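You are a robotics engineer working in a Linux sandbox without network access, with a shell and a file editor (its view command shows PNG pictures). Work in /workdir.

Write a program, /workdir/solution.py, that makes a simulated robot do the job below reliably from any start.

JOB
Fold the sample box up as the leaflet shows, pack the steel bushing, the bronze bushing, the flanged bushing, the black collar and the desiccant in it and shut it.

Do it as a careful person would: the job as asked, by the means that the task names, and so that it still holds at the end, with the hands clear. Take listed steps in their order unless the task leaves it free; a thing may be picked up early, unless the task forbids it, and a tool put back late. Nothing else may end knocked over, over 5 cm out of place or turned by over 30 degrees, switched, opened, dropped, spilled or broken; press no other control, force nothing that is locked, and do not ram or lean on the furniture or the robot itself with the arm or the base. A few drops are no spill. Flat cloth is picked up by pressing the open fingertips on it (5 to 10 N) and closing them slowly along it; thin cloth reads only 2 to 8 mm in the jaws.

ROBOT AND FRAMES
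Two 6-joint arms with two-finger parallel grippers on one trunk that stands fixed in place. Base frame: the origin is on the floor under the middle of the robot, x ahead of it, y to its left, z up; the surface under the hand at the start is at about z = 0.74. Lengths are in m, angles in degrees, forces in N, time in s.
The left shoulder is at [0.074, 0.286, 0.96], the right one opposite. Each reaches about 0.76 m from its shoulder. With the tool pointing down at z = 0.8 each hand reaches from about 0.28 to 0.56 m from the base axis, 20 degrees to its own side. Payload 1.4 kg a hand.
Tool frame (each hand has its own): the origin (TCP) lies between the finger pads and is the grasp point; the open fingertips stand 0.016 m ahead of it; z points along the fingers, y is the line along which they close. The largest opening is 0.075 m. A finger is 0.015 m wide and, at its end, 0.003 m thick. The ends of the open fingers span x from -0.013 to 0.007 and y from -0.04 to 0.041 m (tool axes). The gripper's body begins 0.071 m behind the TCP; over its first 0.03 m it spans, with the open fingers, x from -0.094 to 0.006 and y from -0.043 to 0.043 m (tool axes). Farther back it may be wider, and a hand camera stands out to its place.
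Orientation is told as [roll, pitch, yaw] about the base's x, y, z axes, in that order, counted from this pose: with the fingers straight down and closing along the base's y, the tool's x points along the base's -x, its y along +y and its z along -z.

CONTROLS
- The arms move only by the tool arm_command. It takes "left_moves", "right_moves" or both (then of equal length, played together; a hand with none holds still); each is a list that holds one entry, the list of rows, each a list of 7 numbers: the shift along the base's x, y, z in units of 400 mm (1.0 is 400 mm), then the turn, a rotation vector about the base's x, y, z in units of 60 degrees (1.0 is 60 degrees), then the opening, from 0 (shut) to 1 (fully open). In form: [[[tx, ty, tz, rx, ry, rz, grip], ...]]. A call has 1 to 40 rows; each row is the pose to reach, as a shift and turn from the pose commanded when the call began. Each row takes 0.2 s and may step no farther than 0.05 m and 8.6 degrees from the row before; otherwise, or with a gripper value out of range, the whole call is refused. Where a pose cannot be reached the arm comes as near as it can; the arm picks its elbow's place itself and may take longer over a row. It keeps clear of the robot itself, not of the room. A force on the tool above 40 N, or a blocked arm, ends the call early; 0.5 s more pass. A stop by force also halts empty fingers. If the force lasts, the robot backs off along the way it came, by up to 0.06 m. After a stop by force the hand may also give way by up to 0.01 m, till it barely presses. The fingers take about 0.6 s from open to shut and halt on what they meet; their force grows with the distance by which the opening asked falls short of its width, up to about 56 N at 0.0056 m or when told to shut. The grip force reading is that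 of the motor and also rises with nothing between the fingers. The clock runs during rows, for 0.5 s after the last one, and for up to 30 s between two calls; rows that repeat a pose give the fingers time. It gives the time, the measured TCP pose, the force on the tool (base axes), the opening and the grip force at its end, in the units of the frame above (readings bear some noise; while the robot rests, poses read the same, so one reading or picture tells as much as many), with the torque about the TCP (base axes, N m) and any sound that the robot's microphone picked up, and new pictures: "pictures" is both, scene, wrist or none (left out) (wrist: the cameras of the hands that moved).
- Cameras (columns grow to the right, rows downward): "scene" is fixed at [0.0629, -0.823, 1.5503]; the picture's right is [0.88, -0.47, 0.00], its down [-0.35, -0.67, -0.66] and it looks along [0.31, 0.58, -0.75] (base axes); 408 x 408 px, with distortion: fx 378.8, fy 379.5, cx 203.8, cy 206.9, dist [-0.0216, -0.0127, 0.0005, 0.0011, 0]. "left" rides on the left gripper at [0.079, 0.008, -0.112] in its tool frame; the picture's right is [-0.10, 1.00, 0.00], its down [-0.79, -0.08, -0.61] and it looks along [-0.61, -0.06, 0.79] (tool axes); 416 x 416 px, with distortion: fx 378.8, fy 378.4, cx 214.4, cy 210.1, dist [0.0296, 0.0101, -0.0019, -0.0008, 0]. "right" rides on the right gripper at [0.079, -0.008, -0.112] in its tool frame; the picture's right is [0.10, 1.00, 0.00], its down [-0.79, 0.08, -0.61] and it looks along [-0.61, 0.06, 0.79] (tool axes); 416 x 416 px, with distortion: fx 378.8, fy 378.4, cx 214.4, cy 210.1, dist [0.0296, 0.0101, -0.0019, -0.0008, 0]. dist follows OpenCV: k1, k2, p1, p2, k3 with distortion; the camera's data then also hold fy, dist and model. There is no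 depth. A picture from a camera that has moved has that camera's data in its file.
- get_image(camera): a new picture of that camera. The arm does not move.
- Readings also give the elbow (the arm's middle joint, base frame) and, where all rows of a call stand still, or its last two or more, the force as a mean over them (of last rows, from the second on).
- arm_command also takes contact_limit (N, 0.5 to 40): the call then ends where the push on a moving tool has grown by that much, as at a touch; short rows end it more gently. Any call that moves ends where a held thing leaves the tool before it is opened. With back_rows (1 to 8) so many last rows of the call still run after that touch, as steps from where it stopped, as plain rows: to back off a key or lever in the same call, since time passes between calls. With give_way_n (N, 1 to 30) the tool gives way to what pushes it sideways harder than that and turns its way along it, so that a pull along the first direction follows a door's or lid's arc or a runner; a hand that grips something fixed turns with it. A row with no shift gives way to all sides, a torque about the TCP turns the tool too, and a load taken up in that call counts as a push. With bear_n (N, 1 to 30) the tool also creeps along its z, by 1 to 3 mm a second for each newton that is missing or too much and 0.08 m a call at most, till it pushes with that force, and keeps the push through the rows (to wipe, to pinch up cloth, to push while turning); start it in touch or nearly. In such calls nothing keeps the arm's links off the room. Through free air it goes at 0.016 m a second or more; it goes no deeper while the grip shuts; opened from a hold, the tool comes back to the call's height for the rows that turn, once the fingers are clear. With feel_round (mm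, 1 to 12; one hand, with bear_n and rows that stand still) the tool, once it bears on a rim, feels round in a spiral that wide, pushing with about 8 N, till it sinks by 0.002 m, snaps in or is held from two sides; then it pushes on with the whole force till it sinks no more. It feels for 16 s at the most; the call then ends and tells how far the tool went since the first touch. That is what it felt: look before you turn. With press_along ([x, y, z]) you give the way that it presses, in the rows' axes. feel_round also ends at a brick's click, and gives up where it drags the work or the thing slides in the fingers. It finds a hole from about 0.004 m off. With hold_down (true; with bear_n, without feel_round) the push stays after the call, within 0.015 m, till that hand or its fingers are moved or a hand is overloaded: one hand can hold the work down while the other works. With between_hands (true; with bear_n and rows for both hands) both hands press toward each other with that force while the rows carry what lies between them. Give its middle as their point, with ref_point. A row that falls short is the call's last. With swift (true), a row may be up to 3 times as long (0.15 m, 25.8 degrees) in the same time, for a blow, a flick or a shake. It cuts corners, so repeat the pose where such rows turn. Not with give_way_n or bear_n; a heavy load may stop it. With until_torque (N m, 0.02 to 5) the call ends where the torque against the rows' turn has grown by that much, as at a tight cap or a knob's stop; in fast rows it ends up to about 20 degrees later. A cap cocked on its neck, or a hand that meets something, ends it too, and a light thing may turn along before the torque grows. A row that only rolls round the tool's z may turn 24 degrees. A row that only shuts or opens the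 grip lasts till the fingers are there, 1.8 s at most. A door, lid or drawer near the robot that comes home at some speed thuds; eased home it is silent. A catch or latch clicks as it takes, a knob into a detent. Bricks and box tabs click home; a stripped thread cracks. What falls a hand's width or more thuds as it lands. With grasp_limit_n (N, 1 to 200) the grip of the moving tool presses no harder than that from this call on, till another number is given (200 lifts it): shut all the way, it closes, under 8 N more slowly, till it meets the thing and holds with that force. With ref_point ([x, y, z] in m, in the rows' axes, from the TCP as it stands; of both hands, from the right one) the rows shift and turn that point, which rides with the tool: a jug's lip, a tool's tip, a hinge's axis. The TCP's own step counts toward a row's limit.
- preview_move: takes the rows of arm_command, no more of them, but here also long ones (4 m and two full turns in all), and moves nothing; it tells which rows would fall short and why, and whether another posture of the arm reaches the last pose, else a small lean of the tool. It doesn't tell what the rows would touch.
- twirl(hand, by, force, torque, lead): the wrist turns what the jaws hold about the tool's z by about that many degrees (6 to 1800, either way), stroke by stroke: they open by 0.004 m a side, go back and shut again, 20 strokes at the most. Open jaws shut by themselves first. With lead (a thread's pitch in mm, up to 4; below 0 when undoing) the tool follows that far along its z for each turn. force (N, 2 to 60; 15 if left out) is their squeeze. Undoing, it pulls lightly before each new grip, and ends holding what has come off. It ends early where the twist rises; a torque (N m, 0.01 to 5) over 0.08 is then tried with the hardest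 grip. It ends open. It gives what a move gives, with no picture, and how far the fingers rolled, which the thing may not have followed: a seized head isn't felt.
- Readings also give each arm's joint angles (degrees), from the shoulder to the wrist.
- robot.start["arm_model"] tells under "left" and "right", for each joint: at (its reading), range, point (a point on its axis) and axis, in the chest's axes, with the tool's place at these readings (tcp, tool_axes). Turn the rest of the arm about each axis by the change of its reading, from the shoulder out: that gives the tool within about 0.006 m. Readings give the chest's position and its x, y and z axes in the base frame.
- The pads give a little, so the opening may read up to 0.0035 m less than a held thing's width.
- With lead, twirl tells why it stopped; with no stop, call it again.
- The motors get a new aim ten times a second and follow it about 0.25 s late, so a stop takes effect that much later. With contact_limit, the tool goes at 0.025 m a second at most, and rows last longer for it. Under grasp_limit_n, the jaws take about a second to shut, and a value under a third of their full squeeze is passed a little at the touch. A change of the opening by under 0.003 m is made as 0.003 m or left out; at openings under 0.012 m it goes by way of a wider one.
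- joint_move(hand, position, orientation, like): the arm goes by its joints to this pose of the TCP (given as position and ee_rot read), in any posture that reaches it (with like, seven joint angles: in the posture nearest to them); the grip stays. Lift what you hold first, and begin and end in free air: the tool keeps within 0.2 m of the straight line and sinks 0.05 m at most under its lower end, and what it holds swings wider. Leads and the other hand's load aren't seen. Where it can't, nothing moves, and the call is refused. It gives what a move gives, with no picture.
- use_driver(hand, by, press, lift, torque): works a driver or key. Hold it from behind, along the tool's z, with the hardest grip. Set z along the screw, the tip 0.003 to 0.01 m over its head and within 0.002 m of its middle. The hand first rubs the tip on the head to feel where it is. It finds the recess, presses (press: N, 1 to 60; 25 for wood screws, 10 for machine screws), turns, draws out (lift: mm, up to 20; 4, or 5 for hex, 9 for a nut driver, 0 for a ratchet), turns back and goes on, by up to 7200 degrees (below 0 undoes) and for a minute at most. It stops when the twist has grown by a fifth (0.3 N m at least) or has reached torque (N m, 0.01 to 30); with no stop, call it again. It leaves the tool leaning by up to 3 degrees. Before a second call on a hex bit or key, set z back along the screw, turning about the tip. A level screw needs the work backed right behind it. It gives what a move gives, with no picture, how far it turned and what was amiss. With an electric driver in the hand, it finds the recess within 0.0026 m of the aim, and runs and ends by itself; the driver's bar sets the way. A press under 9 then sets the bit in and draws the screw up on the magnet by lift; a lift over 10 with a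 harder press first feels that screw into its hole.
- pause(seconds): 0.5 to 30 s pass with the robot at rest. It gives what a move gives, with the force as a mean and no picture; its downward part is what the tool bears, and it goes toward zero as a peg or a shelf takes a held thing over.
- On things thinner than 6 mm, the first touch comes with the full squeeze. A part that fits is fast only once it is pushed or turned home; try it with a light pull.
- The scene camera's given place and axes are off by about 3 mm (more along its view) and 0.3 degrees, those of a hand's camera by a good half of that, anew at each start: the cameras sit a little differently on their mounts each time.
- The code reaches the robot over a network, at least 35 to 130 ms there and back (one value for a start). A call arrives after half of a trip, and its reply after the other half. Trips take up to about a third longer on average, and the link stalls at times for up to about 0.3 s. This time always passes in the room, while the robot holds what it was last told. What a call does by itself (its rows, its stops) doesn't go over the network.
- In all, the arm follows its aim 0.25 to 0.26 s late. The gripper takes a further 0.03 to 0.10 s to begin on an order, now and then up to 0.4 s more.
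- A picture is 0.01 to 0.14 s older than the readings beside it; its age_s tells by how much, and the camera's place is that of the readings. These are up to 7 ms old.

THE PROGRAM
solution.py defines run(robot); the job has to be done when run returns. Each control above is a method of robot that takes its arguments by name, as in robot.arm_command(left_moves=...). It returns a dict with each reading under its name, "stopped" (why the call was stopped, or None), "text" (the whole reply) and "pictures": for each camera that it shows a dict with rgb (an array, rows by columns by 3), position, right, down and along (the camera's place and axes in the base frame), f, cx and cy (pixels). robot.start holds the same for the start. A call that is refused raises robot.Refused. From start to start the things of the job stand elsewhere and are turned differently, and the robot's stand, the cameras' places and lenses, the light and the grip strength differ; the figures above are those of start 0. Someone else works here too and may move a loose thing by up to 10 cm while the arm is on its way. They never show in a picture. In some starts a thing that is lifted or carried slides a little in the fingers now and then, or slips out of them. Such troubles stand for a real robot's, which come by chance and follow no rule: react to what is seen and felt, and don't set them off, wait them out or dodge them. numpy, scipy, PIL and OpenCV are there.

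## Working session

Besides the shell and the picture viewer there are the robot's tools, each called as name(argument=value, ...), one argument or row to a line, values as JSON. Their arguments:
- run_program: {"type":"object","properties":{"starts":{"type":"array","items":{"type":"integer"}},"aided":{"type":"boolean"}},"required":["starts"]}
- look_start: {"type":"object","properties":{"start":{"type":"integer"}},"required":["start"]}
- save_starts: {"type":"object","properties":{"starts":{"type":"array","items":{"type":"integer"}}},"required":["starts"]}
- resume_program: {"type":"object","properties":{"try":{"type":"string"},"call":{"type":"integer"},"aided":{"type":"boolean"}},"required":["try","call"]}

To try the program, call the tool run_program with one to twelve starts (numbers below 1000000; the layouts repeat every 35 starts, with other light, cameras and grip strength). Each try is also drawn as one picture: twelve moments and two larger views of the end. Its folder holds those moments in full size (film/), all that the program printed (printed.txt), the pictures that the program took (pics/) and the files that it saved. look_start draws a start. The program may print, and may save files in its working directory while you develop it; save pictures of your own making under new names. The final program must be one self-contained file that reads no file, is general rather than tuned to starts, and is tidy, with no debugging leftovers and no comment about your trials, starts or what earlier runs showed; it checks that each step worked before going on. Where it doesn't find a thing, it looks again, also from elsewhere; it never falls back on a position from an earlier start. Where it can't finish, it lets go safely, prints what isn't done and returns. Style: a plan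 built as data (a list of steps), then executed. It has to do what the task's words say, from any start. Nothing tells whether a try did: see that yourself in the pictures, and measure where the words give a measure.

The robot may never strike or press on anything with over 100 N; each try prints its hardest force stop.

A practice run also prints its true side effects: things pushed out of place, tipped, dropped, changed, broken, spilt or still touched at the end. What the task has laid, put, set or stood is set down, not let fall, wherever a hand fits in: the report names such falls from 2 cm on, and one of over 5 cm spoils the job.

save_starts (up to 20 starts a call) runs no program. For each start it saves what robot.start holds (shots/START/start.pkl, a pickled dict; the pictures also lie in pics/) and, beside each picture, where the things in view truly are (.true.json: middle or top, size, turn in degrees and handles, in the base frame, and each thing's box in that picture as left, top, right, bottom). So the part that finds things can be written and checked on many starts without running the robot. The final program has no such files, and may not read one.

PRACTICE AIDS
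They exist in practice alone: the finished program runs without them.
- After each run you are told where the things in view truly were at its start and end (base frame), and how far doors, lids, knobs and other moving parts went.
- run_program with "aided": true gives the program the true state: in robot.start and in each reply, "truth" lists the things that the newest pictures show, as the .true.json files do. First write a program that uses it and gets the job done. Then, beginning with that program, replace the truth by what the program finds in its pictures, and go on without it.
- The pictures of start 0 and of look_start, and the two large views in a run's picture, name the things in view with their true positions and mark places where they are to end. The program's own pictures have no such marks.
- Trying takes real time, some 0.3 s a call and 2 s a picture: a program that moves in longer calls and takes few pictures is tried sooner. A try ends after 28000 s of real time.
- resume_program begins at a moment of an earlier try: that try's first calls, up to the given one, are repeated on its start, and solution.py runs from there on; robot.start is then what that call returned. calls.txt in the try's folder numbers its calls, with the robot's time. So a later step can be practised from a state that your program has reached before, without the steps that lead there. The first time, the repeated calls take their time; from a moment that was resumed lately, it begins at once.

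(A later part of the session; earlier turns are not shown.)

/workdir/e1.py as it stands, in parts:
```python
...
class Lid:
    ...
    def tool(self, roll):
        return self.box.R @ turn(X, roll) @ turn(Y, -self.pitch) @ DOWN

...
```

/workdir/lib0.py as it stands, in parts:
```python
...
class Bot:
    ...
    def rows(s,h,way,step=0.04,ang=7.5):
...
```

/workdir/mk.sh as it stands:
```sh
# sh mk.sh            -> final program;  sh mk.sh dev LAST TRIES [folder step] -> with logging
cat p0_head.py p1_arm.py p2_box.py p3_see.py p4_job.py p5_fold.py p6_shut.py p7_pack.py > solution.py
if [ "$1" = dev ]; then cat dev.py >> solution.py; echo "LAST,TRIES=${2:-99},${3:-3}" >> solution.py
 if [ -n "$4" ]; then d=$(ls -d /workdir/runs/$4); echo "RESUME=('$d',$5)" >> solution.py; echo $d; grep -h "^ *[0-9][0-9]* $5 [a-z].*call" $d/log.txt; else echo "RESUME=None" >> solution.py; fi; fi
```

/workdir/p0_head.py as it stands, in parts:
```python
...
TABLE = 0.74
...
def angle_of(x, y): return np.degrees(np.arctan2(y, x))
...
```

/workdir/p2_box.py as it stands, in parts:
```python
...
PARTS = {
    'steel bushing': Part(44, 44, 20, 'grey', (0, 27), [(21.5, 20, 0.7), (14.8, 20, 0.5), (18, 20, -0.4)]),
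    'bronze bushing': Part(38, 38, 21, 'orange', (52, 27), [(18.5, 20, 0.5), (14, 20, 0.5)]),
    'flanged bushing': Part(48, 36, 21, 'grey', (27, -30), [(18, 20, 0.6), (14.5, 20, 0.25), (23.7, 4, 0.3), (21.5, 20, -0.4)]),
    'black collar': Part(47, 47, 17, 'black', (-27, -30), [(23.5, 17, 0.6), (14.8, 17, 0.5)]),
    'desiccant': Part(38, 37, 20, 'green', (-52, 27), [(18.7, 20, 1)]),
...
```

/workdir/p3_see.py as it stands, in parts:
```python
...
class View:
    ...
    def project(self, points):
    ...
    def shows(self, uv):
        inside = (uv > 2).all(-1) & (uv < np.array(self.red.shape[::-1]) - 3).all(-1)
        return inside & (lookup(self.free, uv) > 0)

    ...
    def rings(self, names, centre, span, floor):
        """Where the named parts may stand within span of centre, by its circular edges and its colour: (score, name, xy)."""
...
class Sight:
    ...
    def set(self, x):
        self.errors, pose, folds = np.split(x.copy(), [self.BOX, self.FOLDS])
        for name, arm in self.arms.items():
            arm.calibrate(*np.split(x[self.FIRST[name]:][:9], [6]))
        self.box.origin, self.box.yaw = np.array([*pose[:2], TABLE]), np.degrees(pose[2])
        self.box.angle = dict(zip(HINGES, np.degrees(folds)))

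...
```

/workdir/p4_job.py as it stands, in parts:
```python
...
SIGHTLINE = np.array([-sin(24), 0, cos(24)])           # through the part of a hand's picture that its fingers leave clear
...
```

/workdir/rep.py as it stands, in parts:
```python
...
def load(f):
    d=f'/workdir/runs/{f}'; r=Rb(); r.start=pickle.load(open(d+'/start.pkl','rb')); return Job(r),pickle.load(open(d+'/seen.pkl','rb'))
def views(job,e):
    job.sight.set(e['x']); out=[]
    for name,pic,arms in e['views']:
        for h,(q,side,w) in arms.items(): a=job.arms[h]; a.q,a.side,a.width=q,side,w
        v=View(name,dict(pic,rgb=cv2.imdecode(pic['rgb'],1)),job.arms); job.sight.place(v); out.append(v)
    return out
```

```bash
cd /workdir; for f in runs/0[6-9]*; do if grep -q raise_back $f/trace.txt 2>/dev/null; then echo $f $(grep -h "pin_base.*bear" $f/trace.txt | head -1 | cut -d' ' -f5- | sed 's/ns=.*//' | tr -s ' '); grep -h " r .*raise_back" $f/trace.txt | grep "w2\.\|w3\." | head -1 | cut -d' ' -f5- | sed 's/ns=.*top/top/' | tr -s ' ';  grep -h " l .*raise_back" $f/trace.txt | grep -v pin_base | head -1 | sed 's/.*top/   top/' ; fi; done; cat p4_job.py
```

```text
runs/086_start18 [-32 0 21] w0.0 g0 [-1 1 12] |399 -229 -0.1 0| fr=89 top=88 in=92 fl=85
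[ 89 -50 105] w2.7 g54 [ 0 -6 3] |405 -228 -3.0 0| fr=89 top=88 in=94 bk=85 lid=3 fl=85 ns=89 nfe=90 nbe=89 nw=81 fs=89 ffe=90 fbe=89 fw=112
   top=85 in=94 bk=40 fl=85 ns=89 nfe=90 nbe=85 nw=81 fs=89 ffe=90 fbe=85 fw=86
runs/086_start22 [-29 -4 24] w0.7 g0 [-1 2 13] |392 -227 0.1 0| fr=89 top=88 in=92 fl=86
[ 93 -115 89] w2.9 g50 [ 2 -17 2] |396 -227 -1.8 1| fr=89 top=83 in=96 bk=43 lid=11 fl=86 ns=89 nfe=90 nbe=85 nw=81 fs=89 ffe=90 fbe=85 fw=100
   top=83 in=96 bk=40 fl=86 ns=89 nfe=90 nbe=84 nw=81 fs=89 ffe=90 fbe=84 fw=85
runs/086_start8 [-33 15 16] w0.0 g42 [-3 6 14] |383 -222 -1.5 0| fr=89 top=90 in=89 fl=85
[ 78 -59 97] w2.2 g54 [-2 -6 1] |385 -222 -2.1 0| fr=89 top=88 in=91 bk=87 fl=85 ns=89 nfe=90 nbe=89 nw=80 fs=90 ffe=90 fbe=89 fw=100
   top=88 in=91 bk=40 fl=85 ns=89 nfe=90 nbe=85 nw=80 fs=90 ffe=90 fbe=85 fw=86
runs/088_start18 [-40 17 21] w0.0 g0 [-2 3 14] |386 -218 -1.8 0| fr=89 top=88 in=92 fl=86
[ 89 -50 105] w2.7 g52 [ 1 -6 3] |392 -217 -3.8 0| fr=89 top=85 in=94 lid=6 fl=86 ns=89 nfe=90 nbe=89 nw=86 fs=89 ffe=90 fbe=89 fw=111
   top=85 in=94 bk=38 fl=86 ns=89 nfe=90 nbe=84 nw=86 fs=89 ffe=90 fbe=84 fw=84
runs/090_start2 [-50 9 23] w0.0 g45 [ 0 0 14] |391 -228 -2.0 0| fr=89 top=88 in=92 fl=83
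[ 80 -63 93] w2.0 g58 [-3 -6 1] |392 -229 -2.8 0| fr=89 top=86 in=93 lid=5 fl=83 ns=89 nfe=90 nbe=89 nw=83 fs=89 ffe=90 fbe=89 fw=100
   top=86 in=94 bk=39 fl=83 ns=89 nfe=90 nbe=85 nw=83 fs=89 ffe=90 fbe=85 fw=82
runs/090_start34 [-36 16 20] w0.0 g0 [-1 -1 14] |398 -223 1.1 0| fr=89 top=89 in=91 fl=83
[ 86 -58 89] w2.2 g53 [-2 -6 0] |400 -222 0.9 0| fr=89 top=87 in=92 fl=83 ns=89 nfe=90 nbe=89 nw=83 fs=89 ffe=90 fbe=89 fw=100
   top=87 in=92 bk=41 lid=-2 fl=83 ns=89 nfe=90 nbe=85 nw=83 fs=89 ffe=90 fbe=85 fw=86
runs/090_start43 [-42 31 17] w0.3 g0 [-2 2 14] |385 -218 -2.1 0| fr=89 top=87 in=92 fl=80
[ 78 -59 95] w2.2 g54 [-3 -6 2] |387 -217 -1.5 1| fr=90 top=81 in=98 lid=9 fl=80 ns=89 nfe=90 nbe=89 nw=82 fs=89 ffe=90 fbe=89 fw=99
   top=81 in=98 bk=37 lid=4 fl=80 ns=89 nfe=90 nbe=84 nw=82 fs=89 ffe=90 fbe=84 fw=82
runs/094_start0 [-50 -3 32] w0.0 g0 [ 0 -2 16] |402 -229 1.6 0| fr=89 top=88 in=91 fl=85
[ 87 -66 95] w2.7 g50 [ 1 -6 4] |408 -228 -0.8 0| fr=89 top=86 in=93 lid=4 fl=85 ns=89 nfe=90 nbe=89 nw=85 fs=90 ffe=90 fbe=89 fw=111
   top=86 in=93 bk=40 fl=85 ns=89 nfe=90 nbe=85 nw=85 fs=89 ffe=90 fbe=85 fw=87
runs/094_start19 [-47 6 27] w0.6 g0 [-3 2 13] |390 -233 0.1 0| fr=89 top=91 in=88 fl=45
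[104 -60 115] w2.4 g50 [ 4 -7 3] |405 -217 6.3 7| fr=90 top=81 in=98 lid=37 fl=45 ns=88 nfe=90 nbe=86 nw=90 fs=90 ffe=90 fbe=86 fw=103
   top=81 in=98 bk=24 lid=19 fl=46 ns=89 nfe=90 nbe=82 nw=90 fs=90 ffe=90 fbe=80 fw=92


# ---------------------------------------------------------------- the work place

PARK = {'left': np.array([0.27, 0.33, 0.93]), 'right': np.array([0.30, -0.42, 0.93])}
CAMERA = np.array([0.079, 0, -0.128])                  # from the fingertips, in tool axes
SIGHTLINE = np.array([-sin(24), 0, cos(24)])           # through the part of a hand's picture that its fingers leave clear
FARTHEST_LOOK = 0.5                                    # keeps a looking hand off the leaflet's stand


@functools.lru_cache
def hand_points(width):
    """Points on the surface of a hand, in tool axes from between the fingertips."""
    heights, backs, thicknesses = np.transpose(FINGER)
    points = [(x, s * (width / 2 + y), -h) for h in (0, 8, 16, 24, 34, 44, 54, 66, 78) for s in (-1, 1)
              for x in np.linspace(6, np.interp(h, heights, backs), 2 + h // 12) for y in (0, np.interp(h, heights, thicknesses))]
    points += [(x, y, z) for x in np.linspace(-94, 6, 9) for y in np.linspace(-43, 43, 8) for z in (-87, -117)]
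    points += [(x, y, z) for x in (62, 76, 90, 105) for y in (-24, -8, 8, 24) for z in (-118, -138, -160)]
    return np.array(points) * MM


class Job:
    """The robot's hands and what is known of the box and the parts."""

    def __init__(self, robot):
        self.robot, self.box, self.parts, self.doubts, self.heard = robot, Box(), {}, {}, ''
        self.hands = {name: Hand(self, name) for name in PARK}
        self.left, self.right = self.hands.values()
        self.arms = {name: hand.arm for name, hand in self.hands.items()}
        self.sight = Sight(self.arms, self.box)
        self.first_views = {name: View(name, picture, self.arms) for name, picture in robot.start['pictures'].items()}
        self.table_edge, self.packed = 0., []

    def take(self, reply):
        for arm in self.arms.values():
            arm.read(reply)
        self.heard += str(reply.get('heard', ''))
        return reply

    def view(self, name):
        return View(name, self.robot.get_image(camera=name)['pictures'][name], self.arms)

    def other(self, hand):
        return self.left if hand is self.right else self.right

    def park(self, hand):
        if np.linalg.norm(hand.arm.pose()[0] - PARK[hand.name]) > 0.04:
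            hand.travel(dict(p=PARK[hand.name], R=DOWN), height=85)

    def alone(self, hand):
        self.park(self.other(hand))
        return hand

    def room(self, w, width, skip=None):
        """How far (mm, up to 50) a hand at this way point stays from the box's panels and the parts."""
        points, gaps = w['p'] + hand_points(round(width)) @ w['R'].T, [50.]
        for name, (R, t) in self.box.frames().items():
            if name != 'base':
                local = (points - t) @ R
                gaps.append(np.linalg.norm(local - np.clip(local, SLABS[name].min(0), SLABS[name].max(0)), axis=1).min() / MM)
        for name, xy in self.parts.items():
            if name != skip:
                beside = np.linalg.norm(points[:, :2] - xy, axis=1) / MM - PARTS[name].diameter / 2
                over = (points[:, 2] - TABLE) / MM - PARTS[name].height - CARD
                gaps.append(np.hypot(np.maximum(beside, 0), np.maximum(over, 0)).min())
        return min(gaps)

    def viewpoints(self, hand, target, distance):
        """The poses in reach from which the hand's camera has the target in clear view."""
        tcp, tool = self.other(hand).arm.chain(self.other(hand).arm.q)[:2]
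        for swing, tilt in [(s, t) for t in (0, 22) for s in (0, 50, -50, 95, -95)] + [(0, -18), (0, 36)]:
            R = facing(hand.arm.bearing(target) + swing, tilt)
            w = dict(p=target - R @ (distance * SIGHTLINE + CAMERA), R=R, grip=OPEN)
            apart = min(np.linalg.norm(w['p'] - R[:, 2] * a - tcp + tool[:, 2] * b) for a in (0, 0.1, 0.2) for b in (0, 0.1, 0.2))
            if w['p'][0] < FARTHEST_LOOK and w['p'][2] > TABLE + 0.055 and apart > 0.19:
                if self.room(w, OPEN) > 20 and hand.arm.reach([w]):
                    yield w

    def view_from(self, hand, w):
        hand.travel(dict(w, rows=2))
        return self.view(hand.name)

    def telling_views(self, hand, count, distances=(0.25,)):
        """Pictures of the box from where they tell the most."""
        panels = ['base', *list(self.doubts)[:2]] if self.doubts else ['base', 'top', 'lid', 'near side', 'far side']
        corners = dict(zip(PANELS, self.box.corners()))
        poses = [w for name in panels for d in distances for w in self.viewpoints(hand, corners[name].mean(0), d)]
        if not poses:
            raise Trouble(f'the {hand.name} hand cannot look at the box')
        imagined = [copy.copy(self.first_views[hand.name]) for _ in poses]
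        for view, w in zip(imagined, poses):
            view.q = hand.arm.posture(w) - hand.arm.offset
        return [self.view_from(hand, poses[k]) for k in self.sight.best_views(imagined, count)]

    def expect(self, shift, spin, hinges=None):
        """Notes what a move should do: the box may slip (mm, degrees), and hinges end at (angle, lowest, highest)."""
        self.sight.loosen(shift, spin)
        for name, (angle, low, high) in (hinges or {}).items():
            self.doubts[name] = low, high
            self.sight.settle(name, angle, (high - low) / 4)

    def digest(self, views):
        """Takes in pictures of the box, unless they don't show it near where it was."""
        state, cov = self.sight.get(), self.sight.cov.copy()
        if self.sight.update(views, self.doubts) < 0.11:
            return True
        self.sight.set(state)
        self.sight.cov = cov
        return False

    def search(self, hand, swing=48):
        """Looks for the box all over the table: with the scene camera, and if that isn't enough with a hand's too."""
        views, spots = [self.view('scene')], [np.array([0.44, y, TABLE]) for y in (-0.2, -0.4, 0)]
        while self.sight.find_box(views, swing) < 0.4:
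            if not spots:
                raise Trouble('the box is not to be seen')
            views += [self.view_from(hand, w) for w in list(self.viewpoints(hand, spots.pop(0), 0.34))[:2]]
        self.sight.loosen(20, 6)
        self.sight.update(views)

    def look(self, hand, count=2):
        """Measures where the box is and how far its hinges are folded."""
        if not self.digest(self.telling_views(hand, count)):
            self.search(hand)
            if not self.digest(self.telling_views(hand, count + 1)):
                raise Trouble('the box does not look as it should')
        self.doubts = {}

    def arrive(self, hand, pose, height=60):
        """Brings the hand to pose(), which goes with the box, and makes sure from there that the box is still in place."""
        for _ in range(3):
            w = pose()
            hand.travel(w, height, settle=1)
            self.sight.loosen(1, 0.3)
            if not self.digest([self.view(hand.name)]):
                self.search(hand)
                self.look(hand)
            elif np.linalg.norm(pose()['p'] - w['p']) < 8 * MM:
                return hand.move(pose())
        raise Trouble('the box does not stay where it was seen')

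    def in_box(self, xy):
        return (np.abs(self.box.local([*xy, TABLE])[:2]) < (95, 80)).all()

    def spot_parts(self, views, names, floor=TABLE):
        """The places of those of the named parts that the pictures show, in the box or outside it as floor tells."""
        spots = []
        for view in views:
            self.sight.place(view)
            ray = view.tool @ SIGHTLINE
            reach = (floor - view.p[2]) / ray[2]
            for score, name, xy in view.rings(names, view.p + ray * reach, 0.6 * reach, floor):
                if self.in_box(xy) == (floor > TABLE):
                    near = [spot for spot in spots if np.linalg.norm(next(iter(spot.values()))[1] - xy) < 0.02]
                    spots += [] if near else [{}]
                    spot = (near or spots[-1:])[0]
                    spot[name] = max(spot.get(name, (0, xy)), (score, xy), key=lambda entry: entry[0])
        scores = np.array([[spot.get(name, (0,))[0] for spot in spots] for name in names]).reshape(len(names), -1)
        pairs = zip(*linear_sum_assignment(scores, maximize=True))
        return {names[i]: spots[j][names[i]][1] for i, j in pairs if scores[i, j] > 0.42}

    def sight_part(self, hand, name, xy, floor=0):
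        """Where a part near xy stands for this hand, or None. How large it looks tells how far away it is."""
        view = self.view(hand.name)
        self.sight.place(view)
        found = [(score, spot) for height in range(-8, 7, 2)
                 for score, _, spot in view.rings([name], xy, 0.055, TABLE + (floor + height) * MM) if np.linalg.norm(spot - xy) < 0.035]
        best, at = max(found, default=(0, xy), key=lambda entry: entry[0])
        if best > 0.42:
            return np.mean([spot for score, spot in found if score > best - 0.06 and np.linalg.norm(spot - at) < 0.015], 0)
        return None

    def survey(self):
        """Looks over the table till all parts that are not yet packed are found."""
        names, views, found = [name for name in PARTS if name not in self.packed], [], {}
        tour = [(self.left, x, y) for x, y in ((0.42, 0.2), (0.42, 0), (0.6, 0.02), (0.62, 0.24), (0.48, 0.38), (0.3, 0.12), (0.32, 0.36))]
        tour += [(self.right, x, y) for x, y in ((0.4, -0.05), (0.6, -0.1), (0.55, -0.3), (0.3, -0.2))]
        for hand, x, y in tour:
            w = next(self.viewpoints(self.alone(hand), np.array([x, y, TABLE]), 0.33), None)
            if w:
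                views.append(self.view_from(hand, w))
                found = self.spot_parts(views, names)
            if len(found) == len(names) and len(views) > 3:
                break
        self.parts = {**{name: self.parts[name] for name in self.packed}, **found}

    def let_go(self):
        """Opens both hands and takes them clear of the work."""
        for hand in self.hands.values():
            if self.room(hand.here(), hand.arm.width) < 20 or hand.arm.pose()[0][2] < TABLE + 0.05:
                with contextlib.suppress(Trouble, self.robot.Refused):
                    hand.arm.forget(hand.arm.aim)
                    hand.persist(dict(grip=min(OPEN, hand.arm.width + 16), rows=4, rough=True))
                    hand.persist(above(drawn_back(hand.here(), 45), 15, rough=True))
        for hand in self.hands.values():
            with contextlib.suppress(Trouble, self.robot.Refused):
                self.park(hand)
```

```bash
cd /workdir; sed -n '/ 5 find/,/ 6 fold/p' runs/094_start19/log.txt | cut -c1-200 | head -20; cat sv.py; python3 - <<'E'
import json,glob
for f in glob.glob('shots/19/pics/*scene*.true.json'):
    for t in json.load(open(f)) if isinstance(json.load(open(f)),list) else json.load(open(f))['things']:
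        if 'sample box ' not in t['name']: print({k:t[k] for k in t if k in('name','centre','size','box','top')})
E
sed -n '/def rings/,/^class/p' p3_see.py; sed -n '/^Part/,/^}/p' p2_box.py p0_head.py
```

```text
 156 5 find the parts call 69 
 160   parts#5 l1 steel:- bronz:-4,2 flang:- black:-5,5 desic:-
 163   parts#6 l2 steel:-6,2 bronz:-4,2 flang:- black:-1,0 desic:-
 167   parts#7 l3 steel:-6,2 bronz:-4,2 flang:-4,3 black:-1,0 desic:-
 171   parts#8 l4 steel:-6,2 bronz:-4,2 flang:-4,3 black:-1,0 desic:-
 176   parts#9 l5 steel:-6,2 bronz:-4,2 flang:-4,3 black:-1,0 desic:-
 181   parts#10 l6 steel:-6,2 bronz:-4,2 flang:-4,3 black:-1,0 desic:-
 186   parts#11 l7 steel:-6,2 bronz:-4,2 flang:-4,3 black:-1,0 desic:-
 191   parts#12 l8 steel:-6,2 bronz:-4,2 flang:-1,0 black:-1,0 desic:-
 196   parts#13 l9 steel:0,2 bronz:-4,2 flang:-1,1 black:-1,0 desic:-
 200   parts#14 l10 steel:0,2 bronz:-4,2 flang:-1,1 black:-1,0 desic:-
 205   parts#15 l11 steel:0,2 bronz:-4,2 flang:-1,1 black:-1,0 desic:-
 208 6 fold up the far side call 92 
# python3 sv.py folderprefix out idx... : montage of the views of SEEN entries
import sys,pickle,glob,cv2,numpy as np
d=glob.glob('/workdir/runs/'+sys.argv[1]+'*')[0]; S=pickle.load(open(d+'/seen.pkl','rb'))
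ims=[]
for k in sys.argv[3:]:
    for name,pic,_ in S[int(k)]['views']:
        im=cv2.imdecode(pic['rgb'],1)[...,::-1].copy(); im=cv2.resize(im,(416,416)); cv2.putText(im,k+name[0],(5,20),0,0.7,(0,0,255),2); ims.append(im)
c=min(4,len(ims))
while len(ims)%c: ims.append(0*ims[0])
cv2.imwrite(sys.argv[2],np.vstack([np.hstack(ims[i:i+c]) for i in range(0,len(ims),c)]))
{'name': 'sample box', 'centre': [0.468, -0.227, 0.741], 'size': [0.193, 0.163, 0.003], 'box': [185, 214, 262, 267]}
{'name': 'steel bushing', 'centre': [0.631, -0.086, 0.75], 'size': [0.044, 0.044, 0.02], 'box': [233, 190, 246, 202]}
{'name': 'bronze bushing', 'centre': [0.466, 0.159, 0.75], 'size': [0.038, 0.038, 0.021], 'box': [159, 169, 169, 180]}
{'name': 'flanged bushing', 'centre': [0.53, -0.014, 0.75], 'size': [0.048, 0.048, 0.021], 'box': [199, 191, 211, 201]}
{'name': 'black collar', 'centre': [0.419, 0.027, 0.748], 'size': [0.047, 0.047, 0.017], 'box': [164, 194, 178, 206]}
{'name': 'desiccant', 'centre': [0.701, 0.061, 0.75], 'size': [0.038, 0.038, 0.02], 'box': [227, 162, 237, 173]}
    def rings(self, names, centre, span, floor):
        """Where the named parts may stand within span of centre, by its circular edges and its colour: (score, name, xy)."""
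        cell = 1.25
        steps = np.arange(-span - 0.03, span + 0.03, cell * MM)
        grid = np.stack(np.meshgrid(steps, steps, indexing='ij'), -1) + centre[:2]
        k = np.arange(-22, 23) * cell
        spoke = k[:, None] + 1j * k + 1e-9
        smooth, slopes, found = cv2.GaussianBlur(self.rgb, (0, 0), 0.7), {}, []
        for height in (4, 17, 20):
            uv = self.project(np.dstack([grid, np.full(grid.shape[:2], floor + height * MM)]))
            top, shown = lookup(smooth, uv), self.shows(uv)
            along, across = np.gradient(top, axis=(0, 1))
            slope = np.mean((along + 1j * across) ** 2, 2)
            slopes[height] = shown * slope / (np.abs(slope) + 6)
        plain = top[shown & (lookup(self.warmth, uv) < 0.25)]
        r, g, b = np.moveaxis(top / (np.median(plain, 0) + 1 if len(plain) > 8000 else 130), -1, 0)
        neutral = (r < 1.4 * b) & (g < 1.3 * r)
        colours = dict(orange=(r > 2.2 * b) & (r > 0.4), green=g > 1.5 * r, black=neutral & (g < 0.6), grey=neutral & (g > 0.47))
        for name in names:
            part, score = PARTS[name], 0
            for radius, height, weight in part.rims:
                ring = np.exp(-0.5 * ((np.abs(spoke) - radius) / 0.7) ** 2)
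                ring = weight * ring / ring.sum() * (spoke / np.abs(spoke)) ** 2
                score += cv2.filter2D(slopes[height].real, -1, ring.real) + cv2.filter2D(slopes[height].imag, -1, ring.imag)
            face = np.abs(np.abs(spoke) - part.rims[0][0] + 2.5) < 1.5
            score *= np.minimum(1, 1.4 * cv2.filter2D(colours[part.colour] * 1., -1, face / face.sum()))
            peaks = (score > 0.3) & (score == cv2.dilate(score, np.ones((21, 21))))
            found += [(score[i, j], name, grid[i, j]) for i, j in np.argwhere(peaks)]
        return found


def edge_points(spacing=4):
    """Points along all panels' outlines: panel number, the point on both faces, and the outline's direction."""
    names, faces, along = [], [], []
    for number, (_, _, _, outline) in enumerate(PANELS.values()):
        for a, b in zip(np.array(outline), np.roll(outline, -1, 0)):
            length = np.linalg.norm(b - a)
            for s in np.arange(3, length - 2, spacing):
                names.append(number)
                faces.append([[*(a + (b - a) * s / length), z] for z in (0, CARD)])
                along.append([*(b - a) / length, 0])
    return np.array(names), np.array(faces) * MM, np.array(along)


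EDGES = edge_points()


class Sight:
Part = namedtuple('Part', 'diameter waist height colour slot rims')
PARTS = {
    'steel bushing': Part(44, 44, 20, 'grey', (0, 27), [(21.5, 20, 0.7), (14.8, 20, 0.5), (18, 20, -0.4)]),
    'bronze bushing': Part(38, 38, 21, 'orange', (52, 27), [(18.5, 20, 0.5), (14, 20, 0.5)]),
    'flanged bushing': Part(48, 36, 21, 'grey', (27, -30), [(18, 20, 0.6), (14.5, 20, 0.25), (23.7, 4, 0.3), (21.5, 20, -0.4)]),
    'black collar': Part(47, 47, 17, 'black', (-27, -30), [(23.5, 17, 0.6), (14.8, 17, 0.5)]),
    'desiccant': Part(38, 37, 20, 'green', (-52, 27), [(18.7, 20, 1)]),
}
```

```bash
cd /workdir; python3 sv.py 094_start19 v/a.png 8 15
```

```text
(no output)
```

View /workdir/v/a.png

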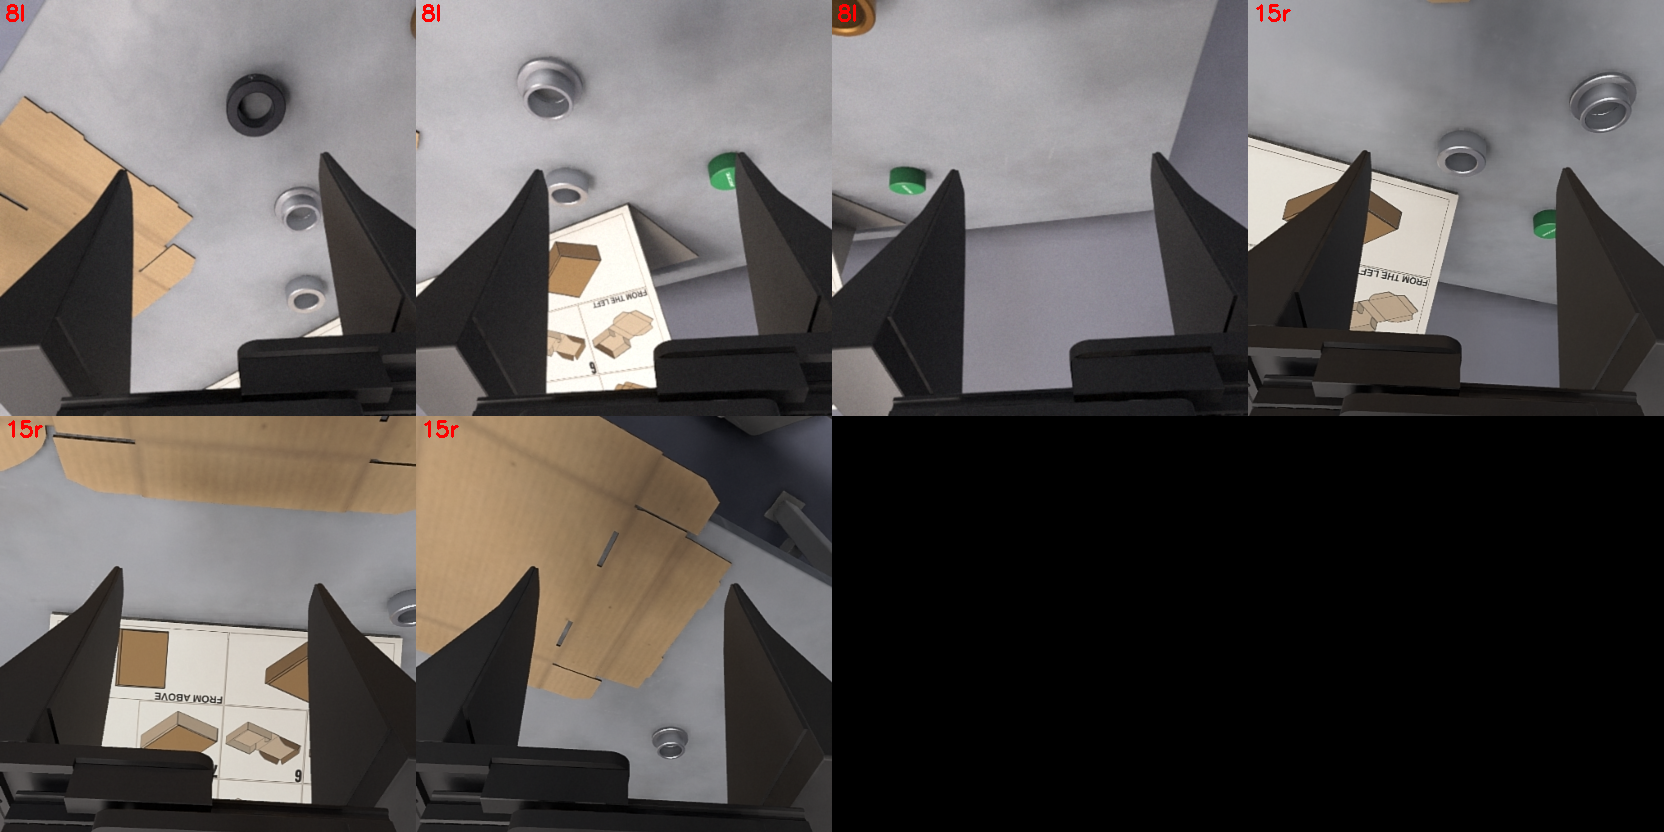

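```bash
cd /workdir; cat rep.py; grep -l "rings" t*.py | tr '\n' ' '; cat p0_head.py | head -60; cat p2_box.py | sed -n 1,80p
```

```text
# replay helpers: from rep import *; job,S=load('086_start8'); vs=views(job,S[106])
import pickle,glob,numpy as np,sys,time
exec(open('/workdir/solution.py').read().split('# ================================================================ DEV ONLY')[0])
np.set_printoptions(precision=2,suppress=True,linewidth=200)
class Rb: pass
def load(f):
    d=f'/workdir/runs/{f}'; r=Rb(); r.start=pickle.load(open(d+'/start.pkl','rb')); return Job(r),pickle.load(open(d+'/seen.pkl','rb'))
def views(job,e):
    job.sight.set(e['x']); out=[]
    for name,pic,arms in e['views']:
        for h,(q,side,w) in arms.items(): a=job.arms[h]; a.q,a.side,a.width=q,side,w
        v=View(name,dict(pic,rgb=cv2.imdecode(pic['rgb'],1)),job.arms); job.sight.place(v); out.append(v)
    return out
t16.py t27.py t29.py """Folds the sample box from its flat blank, packs the five parts and shuts the lid."""
import contextlib
import copy
import functools
import re
from collections import namedtuple

import cv2
import numpy as np
from scipy.optimize import linear_sum_assignment
from scipy.spatial.transform import Rotation as Rot

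X, Y, Z = np.eye(3)
MM = 0.001
TABLE = 0.74
DOWN = np.diag([-1., 1, -1])
TIP = np.array([0, 0, 0.016])
OPEN = 75.
NONE = np.zeros(3)


class Trouble(Exception):
    """A step cannot go on."""


class Stopped(Trouble):
    """The robot ended a move early, on the way to the way point with this number."""

    def __init__(self, why, way_point):
        super().__init__(why)
        self.way_point = way_point


def cos(deg): return np.cos(np.radians(deg))
def sin(deg): return np.sin(np.radians(deg))
def unit(v): return np.asarray(v, float) / np.linalg.norm(v)
def angle_of(x, y): return np.degrees(np.arctan2(y, x))
def rotvec(R): return Rot.from_matrix(R).as_rotvec()
def from_rpy(rpy): return Rot.from_euler('xyz', rpy, degrees=True).as_matrix() @ DOWN
def to_rpy(R): return Rot.from_matrix(R @ DOWN).as_euler('xyz', degrees=True)


def about(a, rad):
    """Rotation about the unit axis a."""
    K = np.array([[0, -a[2], a[1]], [a[2], 0, -a[0]], [-a[1], a[0], 0]])
    return np.eye(3) + np.sin(rad) * K + (1 - np.cos(rad)) * K @ K


def turn(axis, deg): return about(unit(axis), np.radians(deg))
def facing(heading, tilt): return turn(Z, heading) @ turn(Y, -tilt) @ DOWN
def above(w, mm, **more): return dict(w, p=w['p'] + mm * MM * Z, **more)
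def drawn_back(w, mm, **more): return dict(w, p=w['p'] - mm * MM * w['R'][:, 2], **more)


# ---------------------------------------------------------------- the box and the parts

CARD = 3.


def whole(half):
    return half + [(-x, y) for x, y in half[::-1]]


# name: parent, a point of the hinge, the way out from it, outline; in mm on the flat blank, +y toward the front wall
PANELS = {
    'base': (None, None, None, whole([(96.5, -81.6), (96.5, 81.6)])),
    'front': ('base', (0, 81.6), (0, 1), whole([(96.5, 81.6), (96.5, 128.6)])),
    'top': ('front', (0, 128.6), (0, 1), whole([(94, 128.6), (94, 135.4)])),
    'inner': ('top', (0, 135.4), (0, 1),
              whole([(94, 135.4), (91.5, 181.5), (71, 181.5), (68, 185), (38, 185), (35, 181.5)])),
    'back': ('base', (0, -81.6), (0, -1), whole([(96.5, -128.8), (96.5, -81.6)])),
    'lid': ('back', (0, -128.8), (0, -1), whole([(91.9, -281.5), (91.9, -128.8)])),
    'flap': ('lid', (0, -281.5), (0, -1), whole([(75, -320), (88, -281.5)])),
}
for _side, _s in (('near', -1), ('far', 1)):
    for _name, _parent, _hinge, _out, _outline in (
            ('side', 'base', (96.5, 0), (1, 0), [(96.5, -78.2), (143.8, -78.2), (143.8, 78.2), (96.5, 78.2)]),
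            ('front ear', _side + ' side', (120.5, 78.2), (0, 1), [(99, 78.2), (142, 78.2), (142, 118), (131, 136.5), (99, 136.5)]),
            ('back ear', _side + ' side', (120.5, -78.2), (0, -1), [(99, -131.5), (131, -131.5), (142, -114), (142, -78.2), (99, -78.2)]),
            ('wing', 'lid', (91.9, -219), (1, 0), [(91.9, -275), (130, -259), (130, -179), (122, -161), (110, -146), (91.9, -134)])):
        PANELS[f'{_side} {_name}'] = (_parent, (_s * _hinge[0], _hinge[1]), (_s * _out[0], _out[1]),
                                      [(_s * x, y) for x, y in _outline[::_s]])
HINGES = [name for name in PANELS if name != 'base']
SLABS = {name: MM * np.array([(x, y, z) for x, y in panel[3] if y < 182 for z in (0, CARD)]) for name, panel in PANELS.items()}

# in mm: waist is the width in the jaws, slot the place in the box, and each rim has a radius, a height and a weight
Part = namedtuple('Part', 'diameter waist height colour slot rims')
PARTS = {
    'steel bushing': Part(44, 44, 20, 'grey', (0, 27), [(21.5, 20, 0.7), (14.8, 20, 0.5), (18, 20, -0.4)]),
    'bronze bushing': Part(38, 38, 21, 'orange', (52, 27), [(18.5, 20, 0.5), (14, 20, 0.5)]),
    'flanged bushing': Part(48, 36, 21, 'grey', (27, -30), [(18, 20, 0.6), (14.5, 20, 0.25), (23.7, 4, 0.3), (21.5, 20, -0.4)]),
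    'black collar': Part(47, 47, 17, 'black', (-27, -30), [(23.5, 17, 0.6), (14.8, 17, 0.5)]),
    'desiccant': Part(38, 37, 20, 'green', (-52, 27), [(18.7, 20, 1)]),
}


class Box:
    """Where the box lies and how far each hinge is folded (degrees)."""

    def __init__(self):
        self.origin, self.yaw = np.array([0, 0, TABLE]), 0.
        self.angle = dict.fromkeys(HINGES, 0.)

    @property
    def R(self):
        return turn(Z, self.yaw)

    def at(self, *p):
        """A point given in mm in the box's axes."""
        return self.origin + self.R @ np.ravel(p) * MM

    def frames(self, **angles):
        """For each panel, the turn and shift that take points of the flat blank (m) to the room."""
        out = {'base': (self.R, self.origin)}
        for name in HINGES:
            parent, hinge, way, _ = PANELS[name]
            R, t = out[parent]
            h = np.array([*hinge, CARD / 2]) * MM
            Q = turn(np.cross([*way, 0], Z), angles.get(name.replace(' ', '_'), self.angle[name]))
            out[name] = (R @ Q, t + R @ (h - Q @ h))
        return out

    def local(self, p):
        """A point of the room in mm in the box's axes."""
        return (p - self.origin) @ self.R / MM

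    def on(self, name, x, y, z=CARD / 2, **angles):
        """A point of the flat blank (mm) as it rides on its panel, and that panel's axes."""
        R, t = self.frames(**angles)[name]
        return R @ np.array([x, y, z]) * MM + t, R

    def corners(self):
        return [SLABS[name] @ R.T + t for name, (R, t) in self.frames().items()]
```

```bash
cd /workdir; cat > t42.py <<'E'
# python3 t42.py folders : scores of true parts in survey views, and best false ones
from rep import *
import json
for f in sys.argv[1:]:
    job,S=load(f); done=set(); print('==',f); rows={n:[] for n in PARTS}; false=[]
    for k,e in enumerate(S):
        if 'names' not in e or len(e['names'])<2 or e['floor']>TABLE or e['t']>600: continue
        v=views(job,e)[-1]; ray=v.tool@SIGHTLINE; reach=(TABLE-v.p[2])/ray[2]; c=v.p+ray*reach
        got=v.rings(list(PARTS),c,0.6*reach,TABLE)
        for n in PARTS:
            if n not in e['parts']: continue
            t=e['parts'][n][0]; uv=v.project(np.array([[*t[:2],TABLE+0.02]])); d=v.p-t
            vis=v.shows(uv)[0]
            s=max([g[0] for g in got if g[1]==n and np.linalg.norm(g[2]-t[:2])<0.015]+[0])
            if vis: rows[n].append('%d:%.2f@%d%s'%(k,s,angle_of(d[2],np.hypot(*d[:2])),'' if (np.abs(t[:2]-c[:2])<0.6*reach).all() else 'x'))
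        false+=[(round(g[0],2),g[1][:5],k) for g in got if g[1] in e['parts'] and np.linalg.norm(g[2]-e['parts'][g[1]][0][:2])>0.02]
    for n in rows: print(n[:5],*rows[n])
    print('false',sorted(false)[::-1][:5])
E
sh mk.sh dev; python3 t42.py 094_start19 094_start0 094_start4 094_start43 090_start34 086_start22 2>&1 | sed 's/np.float64//g'
```

```text
== 094_start19
steel 6:0.43@51x 7:0.42@56 13:0.69@51
bronz 5:0.88@33
flang 7:0.59@43 10:0.44@54x 12:0.61@42 13:0.72@46
black 5:0.63@40 6:0.82@22 10:0.76@44 12:0.73@34
desic
false [(np.float32(0.5), 'flang', 13), (np.float32(0.47), 'flang', 7), (np.float32(0.46), 'steel', 13), (np.float32(0.44), 'steel', 12), (np.float32(0.44), 'flang', 5)]
== 094_start0
steel 3:0.71@27 7:0.64@46
bronz 3:0.86@38 4:0.88@44 7:0.71@53
flang 3:0.72@15 7:0.75@39
black
desic 4:0.88@58
false [(np.float32(0.67), 'steel', 3), (np.float32(0.53), 'flang', 7), (np.float32(0.51), 'steel', 7), (np.float32(0.48), 'flang', 3), (np.float32(0.45), 'desic', 4)]
== 094_start4
steel 5:0.60@29
bronz 5:0.86@24
flang 6:0.64@50
black 6:0.72@29 7:0.37@33
desic 8:0.00@69
false [(np.float32(0.54), 'desic', 8), (np.float32(0.46), 'desic', 8), (np.float32(0.42), 'flang', 5), (np.float32(0.33), 'steel', 6), (np.float32(0.33), 'flang', 5)]
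== 094_start43
steel 6:0.37@59 7:0.62@47
bronz 5:0.89@29 6:0.69@35
flang 7:0.53@56 8:0.00@70x
black 6:0.64@51
desic 5:0.89@38 6:0.88@42
false [(np.float32(0.58), 'flang', 7), (np.float32(0.46), 'flang', 8), (np.float32(0.39), 'flang', 6), (np.float32(0.35), 'steel', 8), (np.float32(0.32), 'flang', 8)]
== 090_start34
steel 3:0.95@29
bronz 2:0.65@38 3:0.85@28
flang 4:0.66@41
black 3:0.00@46
desic 4:0.83@54 5:0.00@69x
false [(np.float32(0.64), 'flang', 3), (np.float32(0.45), 'steel', 4), (np.float32(0.41), 'desic', 4), (np.float32(0.37), 'steel', 3), (np.float32(0.37), 'black', 3)]
== 086_start22
steel 8:0.68@34 11:0.33@49
bronz 8:0.93@29
flang 8:0.75@44 10:0.45@38 11:0.68@59
black 9:0.78@27
desic 8:0.88@48 9:0.00@41 10:0.90@42
false [(np.float32(0.62), 'flang', 8), (np.float32(0.37), 'steel', 10), (np.float32(0.36), 'steel', 11), (np.float32(0.36), 'steel', 8), (np.float32(0.32), 'flang', 11)]
```

```bash
cd /workdir; sed -n '1,/def rings/p' p3_see.py
```

```text
# ---------------------------------------------------------------- seeing

FINGER = [(0, -6, 2.5), (22, -22, 6), (56, -47, 20), (82, -94, 25)]    # mm: height over the tip, back edge, thickness


def lookup(image, uv):
    """The picture's values at pixel positions."""
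    flat = uv.reshape(len(uv), -1, 2).astype(np.float32)
    values = cv2.remap(image, flat[..., 0], flat[..., 1], cv2.INTER_LINEAR, borderMode=cv2.BORDER_REPLICATE)
    return values.reshape(uv.shape[:-1] + image.shape[2:])


def fill(image, uv, value=1):
    cv2.fillConvexPoly(image, cv2.convexHull(np.round(np.clip(uv, -5000, 5000) * 8).astype(np.int32)), value, shift=3)


class View:
    """A picture, with what it takes to work out where its camera truly stood."""

    def __init__(self, name, picture, arms):
        self.name, self.arm, self.jitter = name, arms.get(name), np.zeros(6)
        self.rgb = picture['rgb'].astype(np.float32)
        self.K = np.array([[picture['f'], 0, picture['cx']], [0, picture.get('fy', picture['f']), picture['cy']], [0, 0, 1]])
        self.lens = np.array(picture.get('dist', np.zeros(5)), float)
        self.p = np.array(picture['position'], float)
        self.R = Rot.from_matrix(np.array([picture['right'], picture['down'], picture['along']], float).T).as_matrix()
        smooth = cv2.GaussianBlur(self.rgb, (0, 0), 0.7)
        self.red = smooth[..., 0] - smooth[..., 2]
        self.warmth = self.red / (smooth.mean(2) + 15)
        self.free = np.ones(self.red.shape, np.uint8)
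        self.tcp, self.tool = self.p, self.R
        if self.arm:
            self.q, self.side, self.width = self.arm.q.copy(), self.arm.side.copy(), self.arm.width
            self.tcp, self.tool = self.arm.chain(self.q)[:2]
            self.hide_hand()
        self.mount = self.tool.T @ (self.p - self.tcp), self.tool.T @ self.R
        self.place(np.zeros(6))
        for arm in arms.values():
            if arm is not self.arm:
                self.hide_arm(arm)

    def hide_arm(self, arm):
        tcp, R, joints, _ = arm.true_chain(arm.true_q())
        cube = 0.04 * (np.indices((2, 2, 2)).reshape(3, -1).T * 2 - 1)
        tips = MM * np.array([(x, s * (arm.width / 2 + 5), 3) for x in (-9, 9) for s in (-1, 1)])
        pieces = [np.vstack([joints[a] + cube, joints[b] + cube]) for a, b in ((0, 2), (2, 3), (3, 5))]
        for piece in pieces + [tcp + (np.vstack([HULL, tips]) + TIP) @ R.T]:
            if ((piece - self.p) @ self.R[:, 2]).min() > 0.02:
                fill(self.free, self.project(piece), 0)

    def hide_hand(self):
        pieces = [[(x, y, -h) for x in (-94, 7) for y in (-60, 60) for h in (80, 106)]]
        for s in (-1, 1):
            for pair in zip(FINGER, FINGER[1:]):
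                pieces.append([(x, s * (self.width / 2 + y), -h) for h, back, thick in pair for x in (back, 7) for y in (0, thick)])
        for piece in pieces:
            fill(self.free, self.project(self.on_hand(piece)), 0)
        self.free = cv2.erode(self.free, np.ones((25, 25), np.uint8))

    def on_hand(self, points):
        return self.tcp + (np.array(points) * MM + TIP) @ self.tool.T

    def place(self, error):
        """Puts the camera where the known errors have it; gives its motion with each of them and with each joint."""
        offsets = joints = np.zeros((6, 6))
        if self.arm:
            q = self.q + self.arm.bias(self.q) - PLAY * self.side + self.jitter
            self.tcp, self.tool, points, axes = self.arm.true_chain(q)
            offsets, joints = (np.hstack([np.cross(points, axes) - lever, axes]) for lever in (self.arm.levers, 0))
        self.p = self.tcp + self.tool @ (self.mount[0] + error[:3])
        self.R = self.tool @ Rot.from_rotvec(error[3:]).as_matrix() @ self.mount[1]
        axes = self.tool.T
        return np.vstack([offsets, np.eye(3, 6), np.hstack([axes, 0 * axes]), np.hstack([np.cross(self.p, axes), axes]), joints])

    def project(self, points):
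        Q = (points - self.p) @ self.R
        x, y = np.moveaxis(Q[..., :2] / np.maximum(Q[..., 2:], 0.01), -1, 0)
        k1, k2, p1, p2 = self.lens[:4]
        r = np.minimum(x * x + y * y, 1.5)
        k = 1 + k1 * r + k2 * r * r
        bent = np.stack([x * k + 2 * p1 * x * y + p2 * (r + 2 * x * x), y * k + p1 * (r + 2 * y * y) + 2 * p2 * x * y], -1)
        return bent * self.K.diagonal()[:2] + self.K[:2, 2]

    def shows(self, uv):
        inside = (uv > 2).all(-1) & (uv < np.array(self.red.shape[::-1]) - 3).all(-1)
        return inside & (lookup(self.free, uv) > 0)

    def wrench(self, points, normals):
        """How far (pixels) points move along picture directions, for each shift and turn of them."""
        uv = self.project(points)
        g = np.stack([np.sum((self.project(points + 1e-4 * e) - uv) * normals, -1) for e in np.eye(3)], -1) / 1e-4
        return np.hstack([g, np.cross(points, g)])

    def shape(self, frames):
        """The pixels that the box covers."""
        mask = np.zeros(self.red.shape, np.uint8)
        for name, (R, t) in frames.items():
            fill(mask, self.project(SLABS[name] @ R.T + t))
        return mask

    def card(self, mask=None):
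        """From -1 (not card) to 1 (card) for each pixel; mask tells roughly where the card is."""
        inside = np.zeros_like(self.free) if mask is None else mask & self.free
        plain = np.median(self.warmth[(self.free > inside) & (self.warmth < 0.25)].tolist() or [0])
        brown = np.median(self.warmth[inside > 0]) if inside.sum() > 500 else 0
        return np.clip((self.warmth - plain) / max(brown - plain, 0.35) * 4 - 2, -1, 1) * self.free

    def outline(self, frames, reach=3):
        """The points of the box's edges that show against the background: panel, point, and normal in the picture.
        Where another edge runs close behind one, as on a wall seen edge-on, neither is given."""
        names, faces, along = EDGES
        R, t = (np.array([frames[name][k] for name in PANELS])[names] for k in (0, 1))
        faces, along = np.einsum('nij,nkj->nki', R, faces) + t[:, None], np.einsum('nij,nj->ni', R, along)
        uv = self.project(faces)
        tangent = self.project(faces[:, 0] + along * MM) - uv[:, 0]
        length = np.linalg.norm(tangent, axis=1, keepdims=True)
        normal = tangent[:, ::-1] * [1, -1] / (length + 1e-9)
        mask, middle = self.shape(frames), uv.mean(1)
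        covered = lambda d: lookup(mask, middle + d * normal) > 0
        normal *= np.where(covered(4), -1, 1)[:, None]
        outer = np.argmax(np.einsum('nkj,nj->nk', uv, normal), 1)
        points = faces[np.arange(len(faces)), outer] * 0.6 + faces.mean(1) * 0.4
        use = (length[:, 0] > 0.25) & covered(-2) & ~covered(4) & ~covered(4 + reach / 3)
        use = np.flatnonzero(use & self.shows(middle + 3 * normal) & self.shows(middle - 3 * normal))
        across, beside = (d @ middle.T - np.sum(d * middle[use], 1, keepdims=True) for d in (normal[use], normal[use, ::-1] * [1, -1]))
        i, j = np.nonzero((np.abs(across) < min(3 + reach, 14)) & (np.abs(beside) < 6) & (np.abs(normal[use] @ normal.T) > 0.9))
        depth = np.linalg.norm(np.cross(points[j] - points[use[i]], along[use[i]]), axis=1)
        use = np.delete(use, i[depth > 0.025])
        return names[use], points[use], normal[use]

    def edges(self, frames, reach):
        """The outline's points whose edge is found within reach pixels, and how far off it lies."""
        names, points, normal = self.outline(frames, reach)
        if not len(names):
            return names, points, normal, np.zeros(0)
        uv, step = self.project(points), max(0.5, reach / 12)
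        s = np.arange(-reach - 3 * step, reach + 3.1 * step, step)
        line = uv[:, None] + normal[:, None] * s[:, None]
        values = lookup(self.red if reach < 6 else cv2.GaussianBlur(self.warmth, (0, 0), step), line)
        drop, s = values[:, 1:-3] - values[:, 3:-1], s[2:-2]
        drop *= self.shows(line[:, 4:]) & self.shows(line[:, :-4])
        k = np.clip(np.argmax(drop * np.exp(-0.5 * (s / reach) ** 2), 1), 1, len(s) - 2)
        a, b, c = (drop[np.arange(len(k)), k + d] for d in (-1, 0, 1))
        shift = s[k] + step * np.clip(0.5 * (a - c) / np.minimum(a - 2 * b + c, -1e-9), -1, 1)
        card = self.card(self.shape(frames))
        inner, beyond = (lookup(card, uv + normal * (shift + d)[:, None]) for d in (-2 - step, 2 + step))
        good = (b > 0) & (inner - beyond > 0.8)
        return names[good], points[good], normal[good], shift[good]

    def steps_along(self, xs):
        """For each x, how sharply the colour changes all along that line on the table's plane; nan where it is not seen."""
        grid = np.stack(np.meshgrid(xs, np.arange(-0.6, 0.4, 0.005), [TABLE], indexing='ij'), -1)[:, :, 0]
        uv = self.project(grid)
        plane = cv2.blur(lookup(np.log(self.rgb + 10), uv), (7, 2))
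        bare = cv2.erode(np.uint8(self.shows(uv) & (lookup(self.warmth, uv) < 0.25)), np.ones((5, 7), np.uint8)) > 0
        change = np.linalg.norm(np.roll(plane, 2, 0) - np.roll(plane, -2, 0), axis=2)
        change[:2] = change[-2:] = 0
        return np.array([np.percentile(row[seen], 35) if seen.sum() > 12 else np.nan for row, seen in zip(change, bare)])

    def rings(self, names, centre, span, floor):
```

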